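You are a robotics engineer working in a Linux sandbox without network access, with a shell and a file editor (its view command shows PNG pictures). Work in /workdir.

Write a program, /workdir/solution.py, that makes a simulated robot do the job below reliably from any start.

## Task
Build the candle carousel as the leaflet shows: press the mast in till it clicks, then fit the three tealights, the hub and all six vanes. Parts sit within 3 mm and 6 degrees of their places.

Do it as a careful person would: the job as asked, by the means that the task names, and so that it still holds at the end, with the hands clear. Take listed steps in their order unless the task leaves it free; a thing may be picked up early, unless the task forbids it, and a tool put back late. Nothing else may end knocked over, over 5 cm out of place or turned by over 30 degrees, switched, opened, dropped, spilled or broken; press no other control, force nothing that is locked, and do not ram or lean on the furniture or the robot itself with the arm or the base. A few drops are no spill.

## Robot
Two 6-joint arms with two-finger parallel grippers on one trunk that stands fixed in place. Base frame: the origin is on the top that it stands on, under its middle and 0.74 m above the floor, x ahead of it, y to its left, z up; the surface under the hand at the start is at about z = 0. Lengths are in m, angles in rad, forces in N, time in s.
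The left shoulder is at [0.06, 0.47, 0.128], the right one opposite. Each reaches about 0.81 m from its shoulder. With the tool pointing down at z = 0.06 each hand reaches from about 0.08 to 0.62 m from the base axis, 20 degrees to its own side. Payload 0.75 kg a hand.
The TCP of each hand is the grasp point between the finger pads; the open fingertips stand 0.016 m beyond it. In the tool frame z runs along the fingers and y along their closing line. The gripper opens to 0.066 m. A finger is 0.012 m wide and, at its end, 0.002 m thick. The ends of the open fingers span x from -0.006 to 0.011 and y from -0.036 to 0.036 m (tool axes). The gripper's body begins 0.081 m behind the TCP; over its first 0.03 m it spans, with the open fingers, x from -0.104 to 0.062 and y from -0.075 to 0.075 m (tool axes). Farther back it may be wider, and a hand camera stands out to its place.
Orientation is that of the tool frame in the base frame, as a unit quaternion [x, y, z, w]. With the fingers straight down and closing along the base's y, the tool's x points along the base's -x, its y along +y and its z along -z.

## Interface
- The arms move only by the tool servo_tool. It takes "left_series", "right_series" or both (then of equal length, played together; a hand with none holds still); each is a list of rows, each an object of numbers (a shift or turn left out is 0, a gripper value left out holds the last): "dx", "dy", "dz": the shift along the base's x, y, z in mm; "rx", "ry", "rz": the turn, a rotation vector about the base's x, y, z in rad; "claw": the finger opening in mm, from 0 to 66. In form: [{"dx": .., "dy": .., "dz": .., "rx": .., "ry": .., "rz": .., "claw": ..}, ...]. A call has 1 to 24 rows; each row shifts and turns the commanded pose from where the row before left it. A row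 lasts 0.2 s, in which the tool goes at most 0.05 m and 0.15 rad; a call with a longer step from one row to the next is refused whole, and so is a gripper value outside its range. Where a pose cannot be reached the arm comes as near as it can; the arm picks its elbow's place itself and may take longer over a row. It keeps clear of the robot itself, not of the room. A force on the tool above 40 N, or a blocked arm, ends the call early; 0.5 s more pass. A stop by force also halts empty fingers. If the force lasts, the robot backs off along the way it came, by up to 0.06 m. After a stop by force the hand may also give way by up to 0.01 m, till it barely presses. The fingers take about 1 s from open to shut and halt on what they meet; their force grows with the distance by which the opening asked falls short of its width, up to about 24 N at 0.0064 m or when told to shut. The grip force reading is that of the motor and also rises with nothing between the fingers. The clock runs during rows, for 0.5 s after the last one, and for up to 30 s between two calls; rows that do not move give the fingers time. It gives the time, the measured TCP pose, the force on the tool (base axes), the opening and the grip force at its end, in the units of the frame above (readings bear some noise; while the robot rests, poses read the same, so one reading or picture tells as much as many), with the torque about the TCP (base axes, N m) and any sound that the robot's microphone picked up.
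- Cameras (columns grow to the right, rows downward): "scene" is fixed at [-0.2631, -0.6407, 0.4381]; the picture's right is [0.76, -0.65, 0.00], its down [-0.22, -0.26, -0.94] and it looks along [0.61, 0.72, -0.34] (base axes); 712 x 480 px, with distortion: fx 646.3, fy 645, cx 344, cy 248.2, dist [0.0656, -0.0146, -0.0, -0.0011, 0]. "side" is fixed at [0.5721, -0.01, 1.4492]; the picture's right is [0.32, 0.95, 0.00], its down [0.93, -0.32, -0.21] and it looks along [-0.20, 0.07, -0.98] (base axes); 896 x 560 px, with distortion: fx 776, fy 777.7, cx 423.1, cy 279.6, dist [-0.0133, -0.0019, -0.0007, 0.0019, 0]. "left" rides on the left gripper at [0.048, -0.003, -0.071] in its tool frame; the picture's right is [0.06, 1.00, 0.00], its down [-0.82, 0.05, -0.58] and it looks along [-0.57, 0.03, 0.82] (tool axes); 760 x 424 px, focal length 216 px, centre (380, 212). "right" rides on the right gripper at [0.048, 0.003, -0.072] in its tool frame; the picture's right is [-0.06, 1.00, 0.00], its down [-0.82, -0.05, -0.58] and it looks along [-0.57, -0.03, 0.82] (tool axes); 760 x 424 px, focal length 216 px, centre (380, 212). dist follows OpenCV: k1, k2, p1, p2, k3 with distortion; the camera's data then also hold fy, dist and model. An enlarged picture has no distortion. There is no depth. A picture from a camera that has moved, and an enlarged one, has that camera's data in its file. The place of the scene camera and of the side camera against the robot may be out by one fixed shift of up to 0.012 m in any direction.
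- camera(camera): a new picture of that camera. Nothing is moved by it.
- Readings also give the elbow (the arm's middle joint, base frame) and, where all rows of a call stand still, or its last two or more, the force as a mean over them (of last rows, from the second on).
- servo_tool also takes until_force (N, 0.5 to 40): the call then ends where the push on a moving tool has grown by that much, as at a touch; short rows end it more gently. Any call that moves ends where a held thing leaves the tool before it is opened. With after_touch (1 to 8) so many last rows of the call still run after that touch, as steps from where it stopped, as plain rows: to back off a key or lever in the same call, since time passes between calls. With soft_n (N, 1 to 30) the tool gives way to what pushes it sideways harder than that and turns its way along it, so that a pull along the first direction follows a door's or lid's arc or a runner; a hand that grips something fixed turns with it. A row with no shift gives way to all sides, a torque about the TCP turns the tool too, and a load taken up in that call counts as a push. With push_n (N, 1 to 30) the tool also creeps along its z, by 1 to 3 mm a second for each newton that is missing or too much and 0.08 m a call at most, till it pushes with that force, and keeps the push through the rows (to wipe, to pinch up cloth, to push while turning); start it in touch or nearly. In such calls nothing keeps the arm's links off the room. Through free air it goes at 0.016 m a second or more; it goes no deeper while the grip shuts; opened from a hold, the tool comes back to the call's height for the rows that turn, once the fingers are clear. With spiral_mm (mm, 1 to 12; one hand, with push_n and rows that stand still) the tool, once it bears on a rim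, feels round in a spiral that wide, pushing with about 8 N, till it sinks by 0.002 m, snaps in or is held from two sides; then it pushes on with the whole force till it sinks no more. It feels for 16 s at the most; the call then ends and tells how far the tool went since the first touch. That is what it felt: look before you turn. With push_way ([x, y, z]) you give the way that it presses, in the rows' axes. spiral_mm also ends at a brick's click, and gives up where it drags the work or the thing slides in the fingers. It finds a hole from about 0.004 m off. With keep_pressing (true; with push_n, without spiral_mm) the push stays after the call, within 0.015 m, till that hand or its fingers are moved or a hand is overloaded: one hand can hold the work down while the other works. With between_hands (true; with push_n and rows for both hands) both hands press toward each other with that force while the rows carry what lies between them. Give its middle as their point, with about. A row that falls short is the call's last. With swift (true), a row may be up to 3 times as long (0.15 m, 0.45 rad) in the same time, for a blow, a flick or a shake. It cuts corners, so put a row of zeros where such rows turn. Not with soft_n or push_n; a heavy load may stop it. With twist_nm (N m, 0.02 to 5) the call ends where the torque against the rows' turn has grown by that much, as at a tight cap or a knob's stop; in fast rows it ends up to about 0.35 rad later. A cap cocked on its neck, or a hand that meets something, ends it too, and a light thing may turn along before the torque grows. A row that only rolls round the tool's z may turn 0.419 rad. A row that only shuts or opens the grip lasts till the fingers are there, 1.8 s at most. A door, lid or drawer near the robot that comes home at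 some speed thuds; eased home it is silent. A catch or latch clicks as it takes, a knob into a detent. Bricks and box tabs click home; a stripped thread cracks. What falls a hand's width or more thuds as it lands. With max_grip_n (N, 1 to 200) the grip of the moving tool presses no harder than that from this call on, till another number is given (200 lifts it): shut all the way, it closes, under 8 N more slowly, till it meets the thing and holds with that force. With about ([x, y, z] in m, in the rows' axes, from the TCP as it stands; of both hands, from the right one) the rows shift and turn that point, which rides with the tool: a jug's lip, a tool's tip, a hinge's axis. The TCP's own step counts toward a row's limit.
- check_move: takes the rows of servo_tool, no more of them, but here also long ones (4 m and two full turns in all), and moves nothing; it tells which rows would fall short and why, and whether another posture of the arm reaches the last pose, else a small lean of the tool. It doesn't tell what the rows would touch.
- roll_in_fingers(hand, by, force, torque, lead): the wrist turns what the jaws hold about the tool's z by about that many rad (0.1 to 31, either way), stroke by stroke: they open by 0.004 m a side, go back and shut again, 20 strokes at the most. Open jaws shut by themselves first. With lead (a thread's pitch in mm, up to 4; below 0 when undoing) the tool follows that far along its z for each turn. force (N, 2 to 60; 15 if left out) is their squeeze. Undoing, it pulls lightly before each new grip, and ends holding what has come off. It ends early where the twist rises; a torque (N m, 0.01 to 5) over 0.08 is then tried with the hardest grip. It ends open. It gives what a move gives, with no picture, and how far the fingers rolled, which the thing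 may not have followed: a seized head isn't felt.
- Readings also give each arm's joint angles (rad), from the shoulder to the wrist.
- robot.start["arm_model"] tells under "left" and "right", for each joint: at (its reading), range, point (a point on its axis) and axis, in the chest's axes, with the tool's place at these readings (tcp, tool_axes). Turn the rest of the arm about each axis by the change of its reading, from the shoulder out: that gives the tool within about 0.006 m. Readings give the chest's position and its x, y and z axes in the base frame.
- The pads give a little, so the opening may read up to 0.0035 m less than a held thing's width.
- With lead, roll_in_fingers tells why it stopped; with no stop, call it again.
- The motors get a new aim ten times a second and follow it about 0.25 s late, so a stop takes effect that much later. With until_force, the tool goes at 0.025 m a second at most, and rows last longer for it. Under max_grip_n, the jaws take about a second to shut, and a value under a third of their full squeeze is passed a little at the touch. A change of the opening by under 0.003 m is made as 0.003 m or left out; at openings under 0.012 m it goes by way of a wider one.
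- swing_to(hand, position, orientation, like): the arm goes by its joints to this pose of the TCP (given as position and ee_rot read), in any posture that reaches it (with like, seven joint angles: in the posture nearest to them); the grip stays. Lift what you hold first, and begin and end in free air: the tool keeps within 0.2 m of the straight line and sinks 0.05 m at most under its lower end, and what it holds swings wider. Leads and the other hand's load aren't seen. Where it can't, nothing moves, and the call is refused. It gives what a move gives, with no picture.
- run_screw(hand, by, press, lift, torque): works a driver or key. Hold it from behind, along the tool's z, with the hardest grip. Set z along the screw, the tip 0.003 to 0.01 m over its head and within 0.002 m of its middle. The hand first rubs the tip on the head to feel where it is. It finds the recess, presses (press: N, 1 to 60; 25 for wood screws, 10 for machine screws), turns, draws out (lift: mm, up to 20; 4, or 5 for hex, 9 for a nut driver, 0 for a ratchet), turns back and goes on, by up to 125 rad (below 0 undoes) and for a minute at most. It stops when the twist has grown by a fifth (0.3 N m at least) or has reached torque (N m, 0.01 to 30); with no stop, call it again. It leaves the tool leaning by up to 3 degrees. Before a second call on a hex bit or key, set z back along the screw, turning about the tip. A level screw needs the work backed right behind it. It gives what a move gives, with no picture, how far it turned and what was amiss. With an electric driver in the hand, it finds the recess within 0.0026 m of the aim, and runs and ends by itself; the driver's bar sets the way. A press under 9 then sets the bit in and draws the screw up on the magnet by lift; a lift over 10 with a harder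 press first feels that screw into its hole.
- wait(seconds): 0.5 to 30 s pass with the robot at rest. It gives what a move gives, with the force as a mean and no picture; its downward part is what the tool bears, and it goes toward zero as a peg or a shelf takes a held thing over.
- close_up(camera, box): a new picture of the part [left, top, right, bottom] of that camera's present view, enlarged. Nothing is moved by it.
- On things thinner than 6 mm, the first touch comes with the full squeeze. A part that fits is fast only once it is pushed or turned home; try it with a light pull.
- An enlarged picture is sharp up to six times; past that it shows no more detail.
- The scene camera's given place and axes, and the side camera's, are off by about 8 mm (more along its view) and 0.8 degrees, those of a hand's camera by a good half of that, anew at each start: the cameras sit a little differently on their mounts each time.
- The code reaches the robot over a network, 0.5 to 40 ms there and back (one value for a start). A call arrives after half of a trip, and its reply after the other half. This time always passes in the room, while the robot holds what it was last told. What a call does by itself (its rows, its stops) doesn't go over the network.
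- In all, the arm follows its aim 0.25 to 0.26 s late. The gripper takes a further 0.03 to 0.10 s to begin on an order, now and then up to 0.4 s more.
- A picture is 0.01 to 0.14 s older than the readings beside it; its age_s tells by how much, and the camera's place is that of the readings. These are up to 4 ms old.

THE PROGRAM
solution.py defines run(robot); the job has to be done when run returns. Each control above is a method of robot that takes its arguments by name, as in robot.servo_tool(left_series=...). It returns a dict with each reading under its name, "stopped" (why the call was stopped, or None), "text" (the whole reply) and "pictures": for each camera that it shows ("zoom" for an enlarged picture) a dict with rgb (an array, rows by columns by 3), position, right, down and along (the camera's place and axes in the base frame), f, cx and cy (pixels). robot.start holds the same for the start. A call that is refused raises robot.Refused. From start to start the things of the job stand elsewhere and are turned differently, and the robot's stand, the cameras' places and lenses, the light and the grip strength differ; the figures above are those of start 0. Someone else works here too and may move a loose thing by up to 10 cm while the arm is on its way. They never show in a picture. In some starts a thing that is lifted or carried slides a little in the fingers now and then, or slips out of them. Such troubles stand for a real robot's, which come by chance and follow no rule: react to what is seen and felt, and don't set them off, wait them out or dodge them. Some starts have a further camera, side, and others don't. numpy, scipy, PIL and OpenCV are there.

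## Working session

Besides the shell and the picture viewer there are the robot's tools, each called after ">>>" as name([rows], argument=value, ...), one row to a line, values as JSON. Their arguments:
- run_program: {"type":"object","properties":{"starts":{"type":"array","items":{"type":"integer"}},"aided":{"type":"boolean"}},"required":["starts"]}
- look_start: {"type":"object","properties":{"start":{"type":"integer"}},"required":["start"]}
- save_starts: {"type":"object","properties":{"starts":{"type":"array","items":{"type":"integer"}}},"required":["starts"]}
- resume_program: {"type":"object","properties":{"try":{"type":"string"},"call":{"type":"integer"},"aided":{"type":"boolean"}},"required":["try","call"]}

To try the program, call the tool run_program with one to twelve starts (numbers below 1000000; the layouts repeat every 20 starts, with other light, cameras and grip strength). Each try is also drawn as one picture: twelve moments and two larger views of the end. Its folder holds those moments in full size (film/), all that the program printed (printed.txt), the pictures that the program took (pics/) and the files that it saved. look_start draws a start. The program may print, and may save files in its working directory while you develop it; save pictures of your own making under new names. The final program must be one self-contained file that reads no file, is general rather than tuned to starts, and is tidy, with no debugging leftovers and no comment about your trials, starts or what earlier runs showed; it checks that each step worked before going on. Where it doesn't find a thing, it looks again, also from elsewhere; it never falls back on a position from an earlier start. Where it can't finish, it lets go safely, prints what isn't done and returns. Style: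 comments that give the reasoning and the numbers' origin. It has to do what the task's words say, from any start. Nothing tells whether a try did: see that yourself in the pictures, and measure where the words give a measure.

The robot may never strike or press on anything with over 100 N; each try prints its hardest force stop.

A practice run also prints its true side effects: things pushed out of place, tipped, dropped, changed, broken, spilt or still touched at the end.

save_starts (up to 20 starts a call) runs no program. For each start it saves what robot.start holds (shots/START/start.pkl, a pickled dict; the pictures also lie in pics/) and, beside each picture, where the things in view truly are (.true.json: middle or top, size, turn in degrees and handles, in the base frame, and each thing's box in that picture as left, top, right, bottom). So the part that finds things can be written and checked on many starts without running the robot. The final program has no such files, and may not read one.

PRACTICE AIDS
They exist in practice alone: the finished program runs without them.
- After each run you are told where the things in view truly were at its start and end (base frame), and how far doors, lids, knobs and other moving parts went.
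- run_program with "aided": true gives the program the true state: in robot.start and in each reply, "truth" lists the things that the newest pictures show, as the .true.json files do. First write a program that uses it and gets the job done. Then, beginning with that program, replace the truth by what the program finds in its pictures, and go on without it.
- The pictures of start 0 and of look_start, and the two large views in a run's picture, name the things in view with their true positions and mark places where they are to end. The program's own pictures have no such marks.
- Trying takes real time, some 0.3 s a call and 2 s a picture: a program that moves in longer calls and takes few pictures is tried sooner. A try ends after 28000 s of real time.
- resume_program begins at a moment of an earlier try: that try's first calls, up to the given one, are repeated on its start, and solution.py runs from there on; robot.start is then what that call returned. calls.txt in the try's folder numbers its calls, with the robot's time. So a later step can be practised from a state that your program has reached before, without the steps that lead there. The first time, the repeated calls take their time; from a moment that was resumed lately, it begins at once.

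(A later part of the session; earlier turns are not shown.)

```bash
cd /workdir; cat src/e_arm.py src/f_scene.py
```

```text
# --------------------------------------------------------------------------
# Moving an arm exactly, although its joints are soft and stick
# --------------------------------------------------------------------------

class Trouble(Exception):
    """A step did not work out; the caller looks again and tries anew."""


ROW_SHIFT, ROW_TURN, ROWS_A_CALL = 0.045, 0.14, 24     # just under servo_tool's limits


def pose_from_reading(position, quaternion):
    q = unit(np.array(quaternion, float))
    return frame(rot(2 * math.atan2(np.linalg.norm(q[:3]), q[3]) * unit(q[:3])), position)


def camera_pose(picture):
    return orthonormal(frame(np.c_[picture["right"], picture["down"], picture["along"]], picture["position"]))


def joint_axes(base, q):
    """Directions of the six joint axes, a point on each, and the link poses."""
    upper, fore, wrist, tool = poses = links(base, q)
    axes = np.array([base[:3, 2], upper[:3, 1], upper[:3, 1], fore[:3, 2], wrist[:3, 1], tool[:3, 2]])
    return axes, poses[[0, 0, 1, 2, 2, 2], :3, 3], poses


def gravity_torques(q):
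    """Rough torques of the links' weight (N m); the masses are guesses that only scale the sag."""
    axes, points, poses = joint_axes(np.eye(4), q)
    torques = np.zeros(6)
    for joints, mass, at in ((2, 0.8, 0.66 * points[2]), (3, 0.7, (points[2] + points[3]) / 2),
                             (6, 0.9, apply(poses[3], [-0.01, 0, -0.11]))):
        torques[:joints] += 9.81 * mass * stack_dot(np.cross(Z, at - points), axes)[:joints]
    return torques


class Lag:
    """How far each joint stays behind its command: a sag, plus a dead band on the side it came from.

    Both are followed by a small Kalman filter per joint; the starting values
    were measured with slow steps to and fro.
    """

    SAG = np.array([0, -2.8, -2.5, -12, -8, -8]) * 1e-3      # rad per N m

    def __init__(self):
        self.state = np.c_[np.zeros(6), np.array([2, 10.5, 7, 2.5, 3, 2]) * 1e-3]
        self.spread = np.array([np.diag([0.004 ** 2, 0.001 ** 2])] * 6)

    @property
    def band(self):
        return self.state[:, 1]

    def sag(self, q):
        return self.SAG * gravity_torques(q) + self.state[:, 0]

    def learn(self, q, lag, direction, distance):
        """`direction` is +-1 for joints that have just slid slowly, else 0."""
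        self.spread[:, 0, 0] += 0.0003 ** 2 + (0.003 * min(distance, 1.0)) ** 2
        surprise = lag - self.sag(q) - direction * self.band
        for j in range(6):
            if direction[j]:
                h = np.array([1, direction[j]])
                gain = self.spread[j] @ h / (h @ self.spread[j] @ h + 0.002 ** 2)
                self.state[j] += gain * surprise[j]
                self.spread[j] -= np.outer(gain, h @ self.spread[j])
            else:
                self.state[j, 0] += surprise[j] - np.clip(surprise[j], -self.band[j] - 0.004, self.band[j] + 0.004)
        self.state[:, 1] = np.clip(self.band, 0.001, 0.025)


class Arm:
    """One arm. `q` and `pose` are true (calibrated) values; `command` is in the motors' own terms."""

    def __init__(self, robot, side):
        self.robot, self.side = robot, side
        start = robot.start
        self.shoulder = frame(np.array(start["chest axes"]).T, start["chest position"]) @ shift(0.06, -0.47 * SIDE[side])
        self.shoulder = orthonormal(self.shoulder)
        self.other = None
        self.held = self.grip = None    # the thing in the fingers, and its pose in the tool frame
        self.casts = []
        self.lag = Lag()
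        self.note(start)
        self.calibration = Calibration(self.shoulder, inverse(self.read_pose) @ camera_pose(start["pictures"][side]))
        self.command = None

    def note(self, reply):
        self.reply = reply
        self.read_pose = pose_from_reading(reply[self.side + "_position"], reply[self.side + "_ee_rot"])
        self.opening = reply[self.side + "_opening"]
        s = SIDE[self.side]
        coarse = np.array(reply[self.side + "_joint angles"])[[0, 1, 3, 4, 5, 6]] * [s, 1, 1, s, 1, s]
        # The pose reads finer than the joints, but near a straight wrist it doesn't tell the two rolls apart.
        fine = solve(self.shoulder, self.read_pose, np.sign(coarse[4]) or 1)
        self.read_angles = fine if np.all(np.abs(fine - coarse) < 0.03) else coarse

    @property
    def q(self):
        return self.read_angles + self.calibration.offsets

    @property
    def pose(self):
        return self.calibration.tool(self.read_angles)

    def tool(self, q):
        return links(self.calibration.base, q)[..., 3, :, :]

    def angles(self, poses, flip=None):
        """True joint angles for true tool poses; NaN where out of reach or too near a joint's end."""
        q = solve(self.calibration.base, poses, flip or np.sign(self.q[4]) or 1)
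        read = q - self.calibration.offsets
        usable = np.all((read > LOWEST + END_MARGIN) & (read < HIGHEST - END_MARGIN), axis=-1)
        # A nearly straight elbow or wrist turns small corrections into wide swings.
        usable &= (read[..., 2] > 0.48) & (np.abs(read[..., 4]) > 0.25)
        return np.where(usable[..., None], q, np.nan)

    def call(self, method, **arguments):
        reply = method(**arguments)
        for arm in (self, self.other):
            arm.note(reply)
            if arm.held:
                arm.held.pose = arm.pose @ arm.grip
        return reply

    def anchor(self):
        """Make the command known exactly: rows are relative to it, but no reading tells it."""
        self.command = self.read_angles + self.lag.sag(self.q)
        pose = links(self.shoulder, self.command)[3]
        half = rot_vector(pose[:3, :3]) / 2
        quaternion = np.r_[math.sin(np.linalg.norm(half)) * unit(half), math.cos(np.linalg.norm(half))]
        self.call(self.robot.swing_to, hand=self.side, position=pose[:3, 3].tolist(), orientation=quaternion.tolist())

    def send(self, commands, opening=None, **options):
        """One row for each set of commanded angles. Tells whether all of them ran."""
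        poses = links(self.shoulder, np.vstack([self.command, commands]))[:, 3]
        rows = []
        for a, b in zip(poses, poses[1:]):
            step = difference(a, b)
            count = 1 + int(max(np.linalg.norm(step[:3]) / 0.0495, np.linalg.norm(step[3:]) / 0.149))
            values = (step * [1e3, 1e3, 1e3, 1, 1, 1] / count).tolist()
            rows += [dict(zip(("dx", "dy", "dz", "rx", "ry", "rz"), values)) for _ in range(count)]
        if opening is not None:
            rows[0]["claw"] = min(66.0, max(0.0, opening / MM))
        for first in range(0, len(rows), ROWS_A_CALL):
            series = {self.side + "_series": rows[first:first + ROWS_A_CALL]}
            reply = self.call(self.robot.servo_tool, **series, **options)
            if reply["stopped"] or "as far as the arm can" in reply["text"]:
                log("cut short", [t for t in reply["text"].split("\n") if "row" in t], reply["stopped"])
                self.anchor()
                return False
        self.command = commands[-1]
        return True

    def rows_between(self, a, b, speed):
        """Angles from a to b, evenly spaced so that no row is too long."""
        poses = self.tool(np.linspace(a, b, 13))
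        steps = np.array([apart(p, n) for p, n in zip(poses, poses[1:])])
        count = max(12 * (steps / [ROW_SHIFT, ROW_TURN]).max() / speed, np.abs(b - a).max() / 0.3)
        return np.linspace(a, b, max(1, math.ceil(count)) + 1)[1:]

    def follow(self, path, opening=None, learn=True, rest=1, **options):
        """Go through closely spaced true angles, leading each joint by its lag; then rest for some rows."""
        before, command = self.q, self.command
        direction, commands = np.zeros(6), []
        for q, move in zip(path, np.diff(np.vstack([before, path]), axis=0)):
            direction = np.where(np.abs(move) > 1e-4, np.sign(move), direction)
            lead = self.lag.sag(q) + direction * self.lag.band
            command = np.where(direction != 0, q - self.calibration.offsets + lead, command)
            commands.append(command)
        finished = self.send(np.array(commands + [command] * rest), opening, **options)
        gone = self.q - before
        if finished and learn:
            self.lag.learn(self.q, command - self.read_angles, direction * (np.abs(gone) > 0.002), np.linalg.norm(gone))
        return finished

    def line(self, goal, step):
        """True angles along a straight line of the tool, `step` (m) apart."""
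        start = self.pose
        d = difference(start, goal)
        count = math.ceil(max(np.linalg.norm(d[:3]) / step, np.linalg.norm(d[3:]) / min(8 * step, 0.11), 1))
        poses = np.array([moved(start, d * k / count) for k in range(1, count + 1)])
        path = solve(self.calibration.base, poses, np.sign(self.q[4]) or 1)
        read = path - self.calibration.offsets
        if not (np.all((read > LOWEST + END_MARGIN / 3) & (read < HIGHEST - END_MARGIN / 3))
                and np.abs(np.diff(np.vstack([self.q, path]), axis=0)).max() < 0.5):
            raise Trouble("a short straight move is out of reach")
        return path

    def spare_big_joints(self, path, point):
        """Leave out joint moves that are too small to be made, and let the wrist make up for them.

        A joint slips by 3 to 5 mrad at the least. At the waist that is 2 mm,
        at the wrist under 1 mm, for a lean that doesn't matter.
        """
        now = self.q
        stay = np.abs(path - now).max(0) < [0.006, 0.004, 0.004, 0, 0, 0.008]
        path = np.where(stay, now, path), path[-1]
        goal, (axes, points, poses) = self.tool(path[1]), joint_axes(self.calibration.base, path[0][-1])
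        at = apply(poses[3], point)
        weights = 1 / np.array([0.3 * MM, 0.3 * MM, 1 * MM, 0.015, 0.015, 0.015])
        slope = np.c_[np.cross(axes, at - points), axes].T * weights[:, None] * ~stay
        miss = np.r_[apply(goal, point) - at, difference(poses[3], goal)[3:]] * weights
        change = np.linalg.solve(slope.T @ slope + np.eye(6) / 0.03 ** 2, slope.T @ miss)
        path = path[0] + np.linspace(0, 1, len(path[0]) + 1)[1:, None] * change
        return np.where(np.abs(path - now).max(0) < 0.0015, now, path)

    def go(self, goal, step=0.012, within=None, point=TIP, **options):
        """Move straight to a pose; with `within` (m), correct till `point` of the tool is that near."""
        finished = self.follow(self.spare_big_joints(self.line(goal, step), point), **options)
        for _ in range(4 if within else 0):
            if not finished or self.miss(goal, point) < within:
                break
            finished = self.follow(self.spare_big_joints(self.line(goal, step), point))
        return finished

    def miss(self, goal, point=TIP):
        """How far a point of the tool is from where it should be; height counts half."""
        return np.linalg.norm((apply(self.pose, point) - apply(goal, point)) * [1, 1, 0.5])
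# --------------------------------------------------------------------------
# What stands where, how near an arm comes to it, and routes around it
# --------------------------------------------------------------------------

ROUTE_MARGIN = 0.016
ROWS_PER_RAD = np.array([11, 11, 10, 7, 7, 7])      # roughly, from the row limits and each joint's lever
# Balls (link, x, y, z, radius in mm) that cover an arm; those of the fingers move with the opening.
ARM_BALLS = ([(0, 0, 0, 200, 40), (0, 30, 0, 290, 50), (1, 0, 0, 0, 55), (2, 0, 0, 0, 45)]
             + [(1, 0, 0, z, 42) for z in (60, 120, 180, 240)]
             + [(3, 0, 0, -160, 45), (3, -4, 0, -125, 42), (3, 51, 0, -86, 20), (3, -80, 0, -111, 38)]
             + [(3, x, y, -94, 27) for x in (-22, 14) for y in (-58, -20, 20, 58)])
LINK_BALLS = 9     # the first nine are the arm without its hand
FINGER_BALLS = [(3, 2, 10, 7), (2, 5, 0, 9), (1, 9, -13, 13), (0, 13, -30, 19), (-12, 18, -54, 18), (14, 18, -54, 18),
                (1, 19, -72, 22)]


def arm_balls(arm, q, opening=None, loaded=True):
    """Centres and radii of the balls around an arm and what it holds, for stacked angles."""
    half = (arm.opening if opening is None else opening) / 2 / MM
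    balls = ARM_BALLS + [(3, x, side * (y + half), z, r) for x, y, z, r in FINGER_BALLS for side in (1, -1)]
    if arm.held and loaded:
        balls = balls + [(3, *point, 4) for point in apply(arm.grip, arm.held.shape.outposts()) / MM]
    balls = np.array(balls, float)
    poses = links(arm.calibration.base, q)[..., balls[:, 0].astype(int), :3, :]
    return (poses @ np.c_[balls[:, 1:4] * MM, np.ones(len(balls))][..., None])[..., 0], balls[:, 4] * MM


def leaflet_gap(points):
    """Distance from the leaflet, which leans away by 30 degrees behind the board, wherever along it it stands."""
    x, y, z = np.moveaxis(points, -1, 0)
    return np.maximum(np.maximum((0.165 - x) * 0.87 + z * 0.49, z - 0.27), np.abs(y) - 0.27)


class Scene:
    def __init__(self, arms):
        self.arms = arms
        self.board = Thing("board", BOARD, np.eye(4))
        self.blocks = Thing("blocks", BLOCKS, np.eye(4))
        self.base = Thing("base", BASE, shift(-0.01, 0, BOARD_TOP))
        self.mast = Thing("mast", MAST, shift(STAND[0] * MM, STAND[1] * MM, 0.013))
        self.parts = [self.mast]
        self._cloud = None, None

    @property
    def fixed(self):
        return [self.board, self.blocks, self.base]

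    @property
    def things(self):
        return self.fixed + self.parts

    def standing(self):
        """The small things that are in nobody's hand."""
        return [self.blocks] + [p for p in self.parts if all(p is not arm.held for arm in self.arms)]

    def floor_gap(self, points):
        """Distance from the table, the board and the base."""
        z = points[..., 2]
        board = np.maximum((np.abs(points[..., :2]) - BOARD_HALF).max(-1), z - BOARD_TOP)
        base = np.maximum(np.linalg.norm(points[..., :2] - self.base.pose[:2, 3], axis=-1) - BASE_RADIUS * MM,
                          z - BOARD_TOP - BASE_HEIGHT * MM)
        return np.minimum(np.minimum(z, board), base)

    def room_gap(self, points):
        """Distance from all big things: also the leaflet, the walls, the robot's trunk and the arms' feet."""
        walls = (TABLE_HALF[1] + 0.005 - np.abs(points[..., 1]), TABLE_HALF[0] - points[..., 0])
        gap = np.min([self.floor_gap(points), leaflet_gap(points), *walls], axis=0)
        feet = [arm.calibration.base[:2, 3] for arm in self.arms]
        posts = [(foot, radius, top) for foot in feet for radius, top in ((0.112, 0.025), (0.08, 0.17))]
        for centre, radius, top in posts + [(sum(feet) / 2 - [0.06, 0], 0.055, 1.0)]:
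            away = np.linalg.norm(points[..., :2] - centre, axis=-1) - radius
            gap = np.minimum(gap, np.maximum(away, points[..., 2] - top))
        return gap

    def cloud(self):
        standing = self.standing()
        key = b"".join(t.pose.tobytes() for t in standing)
        if key != self._cloud[0]:
            self._cloud = key, cKDTree(np.vstack([apply(t.pose, t.shape.skin(4)[0]) for t in standing]))
        return self._cloud[1]

    def arm_gap(self, arm, q, opening=None, other=True, loaded=True):
        """How near the whole arm comes to anything, for stacked angles; coarse and on the safe side."""
        centres, radii = arm_balls(arm, q, opening, loaded)
        gaps = np.minimum(self.room_gap(centres), 0.1)
        low = centres[..., 2] - radii < 0.24
        gaps[low] = np.minimum(gaps[low], self.cloud().query(centres[low], distance_upper_bound=0.08)[0] - 1 * MM)
        gaps = (gaps - radii).min(-1)
        # Folded tighter than this, the hand would come near its own upper arm.
        gaps = np.minimum(gaps, 0.2 * (2.95 - q[..., 2] - 0.5 * np.maximum(0, q[..., 4] - 1.2)) + ROUTE_MARGIN)
        if other:
            gaps = np.minimum(gaps, ball_gap(centres, radii, *arm_balls(arm.other, arm.other.q)))
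        return gaps

    def link_gap(self, arm, q):
        """How near an arm comes to the room and the mast, leaving out its hand."""
        centres, radii = arm_balls(arm, q)
        centres, radii = centres[..., :LINK_BALLS, :], radii[:LINK_BALLS]
        return (np.minimum(self.room_gap(centres), self.cloud().query(centres)[0]) - radii).min(-1)

    def hand_gap(self, tool, opening, things):
        """How near a hand comes to the room and to some things; good to about a millimetre."""
        fingers = fingers_shape(round(opening / MM))
        corners = apply(tool, np.vstack([fingers.corners, GRIPPER.corners]))
        gap = min(self.room_gap(corners).min(), self.floor_gap(apply(tool, fingers.skin(9)[0])).min(), 0.03)
        back = inverse(tool)
        for thing in things:
            if gap < 0:
                break
            gap = min(gap, gap_to_hand(back @ thing.pose, thing.shape, fingers, gap))
        return gap

    def route(self, arm, goal, opening=None, other=True):
        """Way points from where the arm is to the goal's angles: the shortest way through a lazy road map."""
        ends = np.array([arm.q, goal])
        end_balls = arm_balls(arm, ends, opening)[0]
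        end_gaps = self.arm_gap(arm, ends, opening, other)

        def free(q):
            # Near its ends a route may be as tight as they are, but it has to get clear soon.
            away = np.linalg.norm(arm_balls(arm, q, opening)[0][:, None] - end_balls, axis=-1).max(-1)
            needed = np.minimum(ROUTE_MARGIN, (end_gaps - 1.5 * MM + 0.15 * away).min(-1))
            return self.arm_gap(arm, q, opening, other) >= needed

        def passable(a, b):
            return free(np.linspace(a, b, 3 + int(4 * np.linalg.norm((b - a) * ROWS_PER_RAD)))).all()

        if passable(*ends):
            return [goal]
        rng = np.random.default_rng(0)
        poses = arm.tool(ends)
        lifted = [shift(z=up) @ pose @ shift(z=-back) for pose in poses
                  for up, back in ((0.03, 0), (0.07, 0), (0.13, 0), (0, 0.04), (0.06, 0.05))]
        strewn = (ends[0] + rng.uniform(-0.1, 1.1, (90, 1)) * (ends[1] - ends[0])
                  + rng.normal([0, -0.25, -0.1, 0, 0.1, 0], [0.25, 0.25, 0.25, 0.2, 0.25, 0.2], (90, 6)))
        nodes = np.vstack([arm.angles(np.array(lifted)), arm.angles(arm.tool(strewn))])
        nodes = nodes[~np.isnan(nodes).any(1)]
        nodes = np.vstack([ends, nodes[free(nodes)]])
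        lengths = np.linalg.norm((nodes[:, None] - nodes) * ROWS_PER_RAD, axis=-1) + 3
        queue, came_from = [(0, 0, 0, 0)], {}
        for _ in range(700):
            if not queue:
                break
            _, cost, node, parent = heapq.heappop(queue)
            if node in came_from or (node and not passable(nodes[parent], nodes[node])):
                continue
            came_from[node] = parent
            if node == 1:
                way = [1]
                while came_from[way[0]]:
                    way.insert(0, came_from[way[0]])
                return list(nodes[way])
            for after in set(range(len(nodes))) - set(came_from):
                total = cost + lengths[node, after]
                heapq.heappush(queue, (total + 1.5 * (lengths[after, 1] - 3), total, after, node))
        return None


def ball_gap(centres, radii, other_centres, other_radii):
    square = (stack_dot(centres, centres)[..., None] + stack_dot(other_centres, other_centres)[..., None, :]
              - 2 * centres @ np.swapaxes(other_centres, -1, -2))
    return (np.sqrt(np.maximum(square, 0)) - radii[:, None] - other_radii).min((-1, -2))


def gap_to_hand(pose, shape, fingers, enough):
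    """Distance of a shape (posed in the tool frame) from the hand; `enough` if it is farther than that."""
    middle = np.array([-0.02, 0, -0.07])
    if np.linalg.norm(apply(pose, shape.centre) - middle) > shape.radius + 0.13 + enough:
        return enough
    points = apply(pose, np.vstack([shape.skin(3)[0], shape.corners]))
    gap = enough
    for hand, doubt in ((fingers, 0), (GRIPPER, 4 * MM)):     # the gripper's body is known less well
        reach = gap + doubt
        near = points[np.all((points > hand.corners.min(0) - reach) & (points < hand.corners.max(0) + reach), axis=1)]
        if len(near):
            gap = min(gap, hand.distance(near).min() - doubt)
    tips = fingers.corners[fingers.corners[:, 2] > 0]
    return min(gap, shape.distance(apply(inverse(pose), tips)).min())
```

```bash
cd /workdir; cat src/g_finding.py src/h_cell.py
```

```text
# --------------------------------------------------------------------------
# Finding loose parts, however they lie
# --------------------------------------------------------------------------

# The colour that gives a part away, the middle of that colour on it, and the least vote that a real one gets.
LOOKS = {"vane": (PINK, apply(PETAL, [0.035, 0, 0]), 0.3), "hub": (WOOD, 0.012 * Z, 0.25),
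         "mast": (WOOD, 0.06 * Z, 0.2), "tealight": (RED, 0.01 * Z, 0.2)}


def silhouettes(view, things, margin):
    """A mask of where some things show in a view, grown by `margin` pixels."""
    mask = np.zeros(view.size[::-1], np.uint8)
    for thing in things:
        for solid in thing.shape.opaque:
            pixels, depth = view.project(apply(thing.pose, solid.corners))
            if depth.min() > 0.003:
                outline = cv2.convexHull(np.clip(pixels, -2e4, 2e4).round().astype(np.int32))
                cv2.fillConvexPoly(mask, outline, 1)
    return cv2.dilate(mask, np.ones((2 * margin + 1,) * 2, np.uint8)).astype(np.float32)


class Votes:
    """For each small cube over the table: how much it looks pink, wooden or red from all sides.

    A view votes +1 where it sees the colour and -1 where it sees the bare
    board or table through the cube, so only the parts themselves stay positive.
    """

    CELL = 0.0025
    CHANNEL = {PINK: 0, WOOD: 1, BRASS: 1, GREY: 1, RED: 2}

    def __init__(self, views, scene, known, low=(-0.42, -0.58), high=(0.2, 0.58)):
        self.origin = np.r_[low, -2 * self.CELL]
        nx, ny, nz = self.size = np.ceil((np.r_[high, 0.065] - self.origin) / self.CELL).astype(int)
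        self.cubes = np.zeros((nz, ny, nx, 4), np.float32)
        for view in views:
            self.add(view, scene, known)
        self.cubes /= self.cubes[..., 3:] + 0.3     # a cube that few views show stays near 0
        # The fourth channel now takes the distance from what a part can rest on.
        points = np.stack(np.meshgrid(np.arange(nx), np.arange(ny), [0]), -1)[:, :, 0] * self.CELL + self.origin
        blocks = [(np.abs(points[..., :2] - s.centre[:2]) - np.ptp(s.corners, axis=0)[:2] / 2).max(-1)
                  for s in BLOCKS.solids]
        holes = [(np.abs(points[..., :2] - np.array(at) * MM)).max(-1) for at in HOLDERS + [STAND]]
        blocks = np.maximum(np.min(blocks, axis=0), 6 * MM - np.min(holes, axis=0))
        for layer in self.cubes:
            layer[..., 3] = np.minimum(scene.floor_gap(points), np.maximum(blocks, points[..., 2] - HOLDER_TOP * MM))
            layer[leaflet_gap(points) < -0.01, :3] = 0      # the parts printed on it are none
            points[..., 2] += self.CELL

    def add(self, view, scene, known):
        rays = view.rays(np.stack(np.meshgrid(*map(np.arange, view.size)), -1))
        # Near, steep views count most. Level ones not at all, which also drops what lies behind the camera.
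        weight = np.minimum(0.25 * np.maximum(-rays[..., 2], 0) / view.pose[2, 3], 1) ** 2 * (rays[..., 2] < -0.3)
        weight *= 1 - silhouettes(view, view.blockers, 2)
        unexplained = 1 - silhouettes(view, [scene.blocks] + known, 1)
        bare = np.maximum(view.mask(TEAL), view.mask(WHITE)) * (1 - silhouettes(view, [scene.base], 1))
        votes = [view.mask(colour) * unexplained - bare for colour in (PINK, WOOD, RED)]
        votes[0] += view.mask(PINK) * (1 - unexplained) * (1 - silhouettes(view, known, 1))
        votes = (np.dstack(votes + [np.full_like(bare, 255)]) * weight[..., None] / 255).astype(np.float32)
        lens = np.array([[view.f, 0, view.middle[0]], [0, view.f, view.middle[1]], [0, 0, 1]])
        to_pixels = lens @ inverse(view.pose)[:3] @ frame(self.CELL * np.eye(3), self.origin)
        for k, layer in enumerate(self.cubes):
            plane = np.c_[to_pixels[:, :2], to_pixels[:, 2:] @ [k, 1]]
            layer += cv2.warpPerspective(votes, plane, layer.shape[1::-1], flags=cv2.INTER_LINEAR | cv2.WARP_INVERSE_MAP)
        view.forget()

    def at(self, points):
        index = np.clip(np.rint((points - self.origin) / self.CELL).astype(int), 0, self.size - 1)
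        return self.cubes[index[..., 2], index[..., 1], index[..., 0]]

    def score(self, shape, poses):
        """Mean vote over a shape's skin, less what it sinks into its support or floats above it."""
        points, _, colours = shape.skin(6, True)
        channels = np.array([self.CHANNEL[c] for c in colours])
        shares = 1 / (np.bincount(channels)[channels] * len(set(channels)))
        cubes = self.at(points @ np.swapaxes(poses[:, :3, :3], 1, 2) + poses[:, None, :3, 3])
        gap = cubes[..., 3].min(1)
        return cubes[:, np.arange(len(points)), channels] @ shares - 0.04 * np.maximum(np.abs(gap) / MM - 2.5, 0)

    def peaks(self, colour, count):
        """The middles of the strongest patches of a colour."""
        positive = np.maximum(self.cubes[..., self.CHANNEL[colour]] - 0.15, 0) * (self.cubes[..., 3] > 0)
        plan, found = cv2.GaussianBlur(positive.sum(0), (0, 0), 3), []
        for _ in range(count):
            y, x = np.unravel_index(np.argmax(plan), plan.shape)
            if plan[y, x] < 0.05:
                break
            column = positive[:, max(y - 3, 0):y + 4, max(x - 3, 0):x + 4].sum((1, 2)) + 1e-6
            found.append(np.array([x, y, column @ np.arange(len(column)) / column.sum()]) * self.CELL + self.origin)
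            cv2.circle(plan, (int(x), int(y)), 11, 0, -1)
        return found

    def erase(self, thing):
        """Take back the votes that a found thing accounts for."""
        corners = (apply(thing.pose, thing.shape.corners) - self.origin) / self.CELL
        low, high = np.maximum(corners.min(0) - 3, 0).astype(int), np.minimum(corners.max(0) + 4, self.size).astype(int)
        index = np.stack(np.meshgrid(*map(np.arange, low, high)), -1).reshape(-1, 3)
        x, y, z = index[thing.shape.distance(apply(inverse(thing.pose), index * self.CELL + self.origin)) < 3 * MM].T
        self.cubes[z, y, x, :3] = np.minimum(self.cubes[z, y, x, :3], 0)

    def poses(self, shape, middle, peak, upright):
        """The best few, distinct poses of a shape whose coloured `middle` is near a peak."""
        rng = np.random.default_rng(0)
        count = 3000
        # Half the guesses lie any way at all, the others about level.
        any_way = np.arange(count)[:, None] % 2 * (not upright)
        lean = rng.normal(size=(count, 3)) * [0.15, 0.15, 0] + any_way * rng.uniform(-math.pi, math.pi, (count, 3)) * X
        spin = rng.uniform(-math.pi, math.pi, (2, count))
        R = about(2, spin[0]) @ Rotation.from_rotvec(lean).as_matrix() @ about(2, spin[1] * (shape is not VANE))
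        places = peak + rng.normal(size=(count, 3)) * 4 * MM

        def scored(R, places):
            poses = np.tile(np.eye(4), (len(R), 1, 1))
            poses[:, :3, :3], poses[:, :3, 3] = R, places - R @ middle
            return poses, self.score(shape, poses) - upright * np.maximum(0.95 - R[:, 2, 2], 0) * 5

        best = np.argsort(-scored(R, places)[1])[:40]
        for size, families in zip(np.geomspace(1, 0.15, 10), (40, 40, 30, 30, 20, 20, 14, 14, 14, 14)):
            best = np.repeat(best[:families], 24)
            steps = rng.normal(size=(len(best), 6)) * size * (np.arange(len(best)) % 24 > 0)[:, None]
            R = Rotation.from_rotvec(0.13 * steps[:, 3:]).as_matrix() @ R[best]
            places = places[best] + 2.5 * MM * steps[:, :3]
            poses, scores = scored(R, places)
            best = scores.reshape(-1, 24).argmax(1) + 24 * np.arange(families)
            best = best[np.argsort(-scores[best])]
        distinct = []
        for k in best[scores[best] > scores[best[0]] - 0.12]:
            if all(pose_change(shape, poses[k], other)[1] > 15 * DEG for other in distinct):
                distinct.append(poses[k])
        return distinct[:4], scores[best[0]]


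def pose_change(shape, a, b):
    """How far a shape's middle moves, and how far it turns, leaving out turns that make no difference."""
    distance = np.linalg.norm(apply(a, shape.centre) - apply(b, shape.centre))
    if shape in (HUB, MAST):
        return distance, math.acos(np.clip(a[:3, 2] @ b[:3, 2], -1, 1))
    return distance, apart(a, b)[1]


def settled(shape, pose):
    """A part stood on its flat foot where it is: on the board, on the table, or aslant on the board's edge."""
    middle = apply(pose, shape.centre)
    upright = frame(level(pose)[:3, :3], [*middle[:2], BOARD_TOP])
    beyond = np.abs(middle[:2]) - BOARD_HALF
    if beyond.max() < 0:
        return upright
    out = np.eye(3)[beyond.argmax()] * np.sign(middle)
    foot = shape.corners[shape.corners[:, 2] < 1.5 * MM] @ upright[:3, :3].T @ out + beyond.max()
    if foot.min() > 0:
        return shift(z=-BOARD_TOP) @ upright
    slope = math.atan2(BOARD_TOP, foot.max())
    edge = upright[:3, 3] - beyond.max() * out
    aslant = frame(rot(slope * np.cross(Z, out)), edge) @ shift(*-edge) @ upright
    return shift(*(middle - apply(aslant, shape.centre))[:2]) @ aslant


def best_views(views, thing, others, count):
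    """The views that show most of a thing."""
    points = apply(thing.pose, thing.shape.outposts())

    def worth(view):
        pixels, depth = view.project(points)
        seen = view.inside(pixels, depth)
        return view.unhidden(points[seen], others).sum() * view.f / np.linalg.norm(points[0] - view.pose[:3, 3])

    worths = np.array([worth(view) for view in views])
    return [views[k] for k in np.argsort(-worths)[:count] if worths[k] > 0.25 * worths.max()]


def best_fit(name, poses, upright, views, votes, others):
    """Of some rough poses, the one that fits the pictures' edges best: (fit, thing)."""
    shape, belief = SHAPES[name], prior(3 * MM, 0.15)
    if upright:
        # The votes can't tell where the hub's slots are, nor surely which bulge of a heart is its point.
        spins = (0, 15, 30, 45) if shape is HUB else (0, 120, 240)
        poses = [settled(shape, pose @ turn(Z, spin * DEG)) for pose in poses[:1 if shape is HUB else 3] for spin in spins]
        belief = prior([3 * MM, 3 * MM, 0.3 * MM], [0.01, 0.01, 0.15])
    ranked = []
    for pose in poses:
        thing = Thing(name, shape, pose)
        pairs = [(view, thing) for view in best_views(views, thing, others, 5)]
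        fit = fit_edges(pairs, [thing], others, (4, 3, 2, 1.5), belief)
        thing.information = fit.information + belief
        ranked.append((fit.agreement + votes.score(shape, thing.pose[None])[0], fit, thing))
    log(name, np.array([r[0] for r in ranked]), "share %.2f" % max(ranked, key=lambda r: r[0])[1].share, thing.pose[:3, 3] / MM)
    return max(ranked, key=lambda entry: entry[0])[1:]


def find_parts(views, scene, wanted, known, **region):
    """Things of the wanted {name: count} that the views show, beside the known ones."""
    votes, found = Votes(views, scene, known, **region), []
    # Tealights and the hub look much alike any way up; they are sought fallen only if none stands.
    for name, upright in (("tealight", True), ("vane", False), ("hub", True), ("mast", False), ("hub", False),
                          ("tealight", False)):
        shape, (colour, middle, least) = SHAPES[name], LOOKS[name]
        count = wanted.get(name, 0) - sum(thing.name == name for thing in found)
        peaks = votes.peaks(colour, 2 * count + 2) if count else []
        guesses = [(*votes.poses(shape, middle, peak, upright), peak) for peak in peaks]
        for _ in range(3 * len(guesses)):
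            if not count or not guesses:
                break
            poses, score, peak = guesses.pop(np.argmax([guess[1] for guess in guesses]))
            if score < least:
                break
            # A part found meanwhile may have taken this guess's votes.
            if votes.score(shape, poses[0][None])[0] < score - 0.05:
                guesses.append((*votes.poses(shape, middle, peak, upright), peak))
                continue
            fit, thing = best_fit(name, poses, upright, views, votes, scene.fixed + known + found)
            if fit.share > shape.least_share:
                found.append(thing)
                votes.erase(thing)
                count -= 1
    return found
# --------------------------------------------------------------------------
# Both arms in the scene: travelling, looking, and the opening survey
# --------------------------------------------------------------------------

# Tool poses for the right arm in the robot's frame (mirrored for the left): x, y, z (m), then its
# turn about the vertical and its leans about its own y and x (degrees). They were chosen so that
# every place in reach is seen from several sides, and every joint swings far enough to tell its
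# offset from the others'. All keep the arm above the mast, and clear of the leaflet and the wall.
SURVEY = [(0.26, -0.20, 0.30, -10, -5, -5), (0.15, -0.11, 0.25, 20, -5, -20), (0.15, -0.09, 0.23, -30, 20, -25),
          (0.42, -0.33, 0.25, -135, 35, 30), (0.18, -0.37, 0.22, -40, 10, -27), (0.22, -0.43, 0.18, 35, 0, -25),
          (0.37, -0.06, 0.23, 165, 35, -5), (0.44, -0.38, 0.23, 170, -5, 0)]
PARKED = (0.28, -0.42, 0.28, 0, 0, 0)


def board_agreement(view, poses, pixels, teal):
    """For stacked camera poses: how well teal pixels fall on the bare board, and the others off it."""
    rays = np.c_[(pixels - view.middle) / view.f, np.ones(len(pixels))] @ np.swapaxes(poses[:, :3, :3], 1, 2)
    eyes = poses[:, None, :3, 3]
    slope = rays[..., :2] / np.maximum(-rays[..., 2:], 0.05)
    on_board = -(np.abs(eyes[..., :2] + slope * (eyes[..., 2:] - BOARD_TOP)) - BOARD_HALF).max(-1)
    off_base = np.linalg.norm(eyes[..., :2] + slope * (eyes[..., 2:] - 0.02) - [-0.01, 0], axis=-1) - 0.088
    return np.clip(np.minimum(on_board, off_base) / 0.006, -1, 1) @ teal / len(pixels)


def search_camera(view, spread):
    """A rough camera pose from the board's outline alone, by a narrowing random search."""
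    rng = np.random.default_rng(0)
    pixels = rng.integers(0, view.size, (2500, 2))
    pixels = pixels[view.mask(BLACK)[pixels[:, 1], pixels[:, 0]] < 100][:1200]
    teal = view.mask(TEAL)[pixels[:, 1], pixels[:, 0]] / 127.5 - 1
    steps = rng.normal(size=(600, 6)) * spread
    for _ in range(9):
        poses = np.array([moved(view.pose, step) for step in steps])
        score = board_agreement(view, poses, pixels, teal) - 0.001 * ((steps / spread) ** 2).sum(1)
        best = steps[np.argsort(-score)[:25]]
        steps = np.vstack([best[:5], rng.multivariate_normal(best.mean(0), 1.5 * np.cov(best.T), 200)])
    return moved(view.pose, best[0])


class Cell:
    def __init__(self, robot):
        self.robot = robot
        self.arms = self.left, self.right = Arm(robot, "left"), Arm(robot, "right")
        self.left.other, self.right.other = self.right, self.left
        self.scene = Scene(self.arms)

    def posture(self, arm, x, y, z, spin, lean_y, lean_x):
        s = SIDE[arm.side]
        R = rot(s * spin * DEG * Z) @ DOWN @ rot(np.array([s * lean_x, lean_y, 0]) * DEG)
        return arm.angles(arm.calibration.base @ inverse(arm.shoulder) @ frame(R, (x, s * y, z)))

    def travel(self, arm, goal, opening=None):
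        """Take the arm to these angles by a clear route; the other arm makes way if it must."""
        widest = max(arm.opening, opening or 0)
        way = self.scene.route(arm, goal, widest)
        if way is None and self.scene.route(arm, goal, widest, other=False):
            self.park(arm.other, make_way=False)
            way = self.scene.route(arm, goal, widest)
        if way is None:
            raise Trouble("no clear route")
        self.drive(arm, way, opening)

    def drive(self, arm, way, opening=None):
        path = []
        for a, b in zip([arm.q] + way, way):
            # Each stretch eases out, so that the lagging arm cuts no corner and comes to rest evenly.
            rows = np.vstack([a, arm.rows_between(a, b, 1.0)])
            path += list(rows[1:-1]) + [b + 0.3 * (rows[-2] - b), b]
        if not arm.follow(np.array(path), opening):
            raise Trouble("the arm was stopped on its way")

    def park(self, arm, make_way=True):
        goal = self.posture(arm, *PARKED)
        if np.abs(goal - arm.q).max() > 0.05:
            if make_way:
                return self.travel(arm, goal)
            way = self.scene.route(arm, goal)
            if way is None:
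                raise Trouble("the arms are in each other's way")
            self.drive(arm, way)

    def look(self, arm, at=None, radius=0.0):
        """A picture from the hand's camera; given a ball (m), an enlarged one of just that."""
        pose = arm.pose @ arm.calibration.mount
        if at is None:
            picture = self.robot.camera(camera=arm.side)["pictures"][arm.side]
            arm.casts += filter(None, [colour_cast(picture["rgb"])])
        else:
            whole = self.robot.start["pictures"][arm.side]
            size = np.array(whole["rgb"].shape[1::-1])
            x, y, depth = apply(inverse(pose), at)
            depth = max(depth, 0.02)
            # Enlarged pictures gain detail up to six times.
            half = size / 2 * np.clip(2 * whole["f"] * radius / depth / size[1], 1 / 6, 1)
            middle = np.clip(whole["f"] * np.array([x, y]) / depth + [whole["cx"], whole["cy"]], half, size - half)
            box_px = np.r_[middle - half, middle + half].round().astype(int).tolist()
            picture = self.robot.close_up(camera=arm.side, box=box_px)["pictures"]["zoom"]
        view = View(picture, pose, np.median(arm.casts or [(0, 0)], axis=0))
        view.arm, view.read_angles = arm, arm.read_angles
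        view.blockers = [Thing("fingers", fingers_shape(round(a.opening / MM)), a.pose) for a in self.arms]
        view.blockers.append(Thing("gripper", GRIPPER, arm.other.pose))
        return view

    def viewpoint(self, arm, thing, back, lean=(0, 45), unlike=()):
        """Angles from which the hand's camera sees a thing well, from a direction unlike some others."""
        at = apply(thing.pose, thing.shape.centre)
        R = np.array([rot(tip * DEG * heading(azimuth)) @ DOWN @ rot(spin * DEG * Z)
                      for tip in range(lean[0], lean[1] + 1, 15) for azimuth in range(0, 360, 30)
                      for spin in range(0, 360, 45)])
        tools = np.tile(np.eye(4), (len(R), 1, 1))
        tools[:, :3, :3], tools[:, :3, 3] = R, at - back * R[:, :, 2]
        q = arm.angles(tools, 1)
        usable = np.flatnonzero(~np.isnan(q).any(1))
        if not len(usable):
            return None
        usable = usable[self.scene.arm_gap(arm, q[usable], other=False) > ROUTE_MARGIN]
        q, eyes = q[usable], (tools[usable] @ arm.calibration.mount)[:, :3, 3]
        cost = awkwardness(q) + 0.03 * np.linalg.norm((q - arm.q) * ROWS_PER_RAD, axis=1)
        for eye in unlike:
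            cost += 3 * (unit(eyes - at) @ unit(eye - at)).clip(0) ** 4
        points = apply(thing.pose, thing.shape.outposts())
        others = [t for t in self.scene.things if t is not thing]
        best = np.argsort(cost)[:25]
        for k in best:
            cost[k] += 4 * (1 - unhidden(eyes[k], points, others).mean())
        return q[best[np.argmin(cost[best])]] if len(best) else None

    def localise(self, view, roughly):
        """Fit the camera to the board and what is fixed on it. Gives the fit."""
        fixed, things = self.scene.fixed, self.scene.things
        expected, tool = view.pose, view.blockers[self.arms.index(view.arm)]
        movers = [view, tool]
        if roughly:
            motion = search_camera(view, np.array([0.02, 0.02, 0.008, 0.06, 0.06, 0.06])) @ inverse(view.pose)
            view.pose, tool.pose = motion @ view.pose, motion @ tool.pose
            fit_edges([(view, t) for t in fixed[::2]], movers, things, (20, 12, 8), prior(0.02, 0.1), expected)
        return fit_edges([(view, t) for t in fixed], movers, things, (8, 5, 3, 2, 2, 1), prior(0.02, 0.1), expected)

    def calibrate_with(self, view):
        calibration = view.arm.calibration
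        expected = view.pose
        fit = self.localise(view, len(calibration.sightings) < 3)
        if fit.share < 0.5 and len(calibration.sightings) >= 3:
            self.repose(view)
            fit = self.localise(view, True)
        log(view.arm.side, "share %.2f" % fit.share, fit.count, np.array(apart(expected, view.pose)) / [MM, DEG])
        if fit.share >= 0.45 and fit.count > 100:
            calibration.sightings.append((view.read_angles, view.pose, fit.information))
            calibration.refit()
        else:
            self.repose(view)

    def repose(self, view):
        """Put a view where the present calibration says it was."""
        tool = view.arm.calibration.tool(view.read_angles)
        view.pose = tool @ view.arm.calibration.mount
        view.blockers[self.arms.index(view.arm)].pose = tool

    def find_board(self, views):
        """Move the world's origin from the robot to the board's middle, as the first pictures show it."""
        guesses = []
        for view in views:
            seen_from = view.pose
            view.pose = shift(-0.35) @ seen_from      # only the middle of the search: the board is within reach
            guesses.append(search_camera(view, np.array([0.08, 0.1, 0.008, 0.06, 0.06, 0.1]))[:2, 3] - seen_from[:2, 3])
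        log("board", guesses)
        for arm in self.arms:
            arm.calibration.nominal_base = shift(*np.mean(guesses, axis=0)) @ arm.shoulder
            arm.calibration.adopt(arm.calibration.errors)

    def sight_fingers(self, arm, views):
        """The board can't tell how the camera is turned about the tool's axis; the fingers in its picture do."""
        fingers = Thing("fingers", fingers_shape(round(arm.opening / MM)), np.eye(4))
        views = [copy.copy(view) for view in views]
        for view in views:
            view.pose, view.blockers = arm.calibration.mount, []
        fit = fit_edges([(view, fingers) for view in views], views, [], (4, 3, 2, 1, 0.5), prior(0.002, 0.02))
        log("fingers", fit.share, difference(arm.calibration.mount, views[0].pose) * 1e3, np.array(fit.doubt()) * 1e3)
        if fit.share > 0.4:
            arm.calibration.finger_sighting = views[0].pose, fit.information / len(views)
            arm.calibration.refit()

    def survey(self):
        """Look over the table with both hands' cameras, and calibrate the arms on the way. Gives the views."""
        views = []
        for arm in self.arms:
            arm.anchor()
            # Until the board is found, stay above the tallest thing on it, the mast.
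            arm.go(frame(arm.pose[:3, :3], np.maximum(arm.pose[:3, 3], [0, -1, 0.24])), 0.04, opening=WIDE_OPEN)
            self.drive(arm, [self.posture(arm, *SURVEY[0])])
            views.append(self.look(arm))
        self.find_board(views)
        for view in views:
            self.repose(view)
            self.calibrate_with(view)
        for arm in self.arms:
            for posture in SURVEY[1:]:
                goal = self.posture(arm, *posture)
                if not np.isnan(goal).any() and self.scene.arm_gap(arm, goal[None], other=False)[0] > ROUTE_MARGIN:
                    self.travel(arm, goal)
                    views.append(self.look(arm))
                    self.calibrate_with(views[-1])
            self.sight_fingers(arm, [view for view in views if view.arm is arm][:4])
        return views
```

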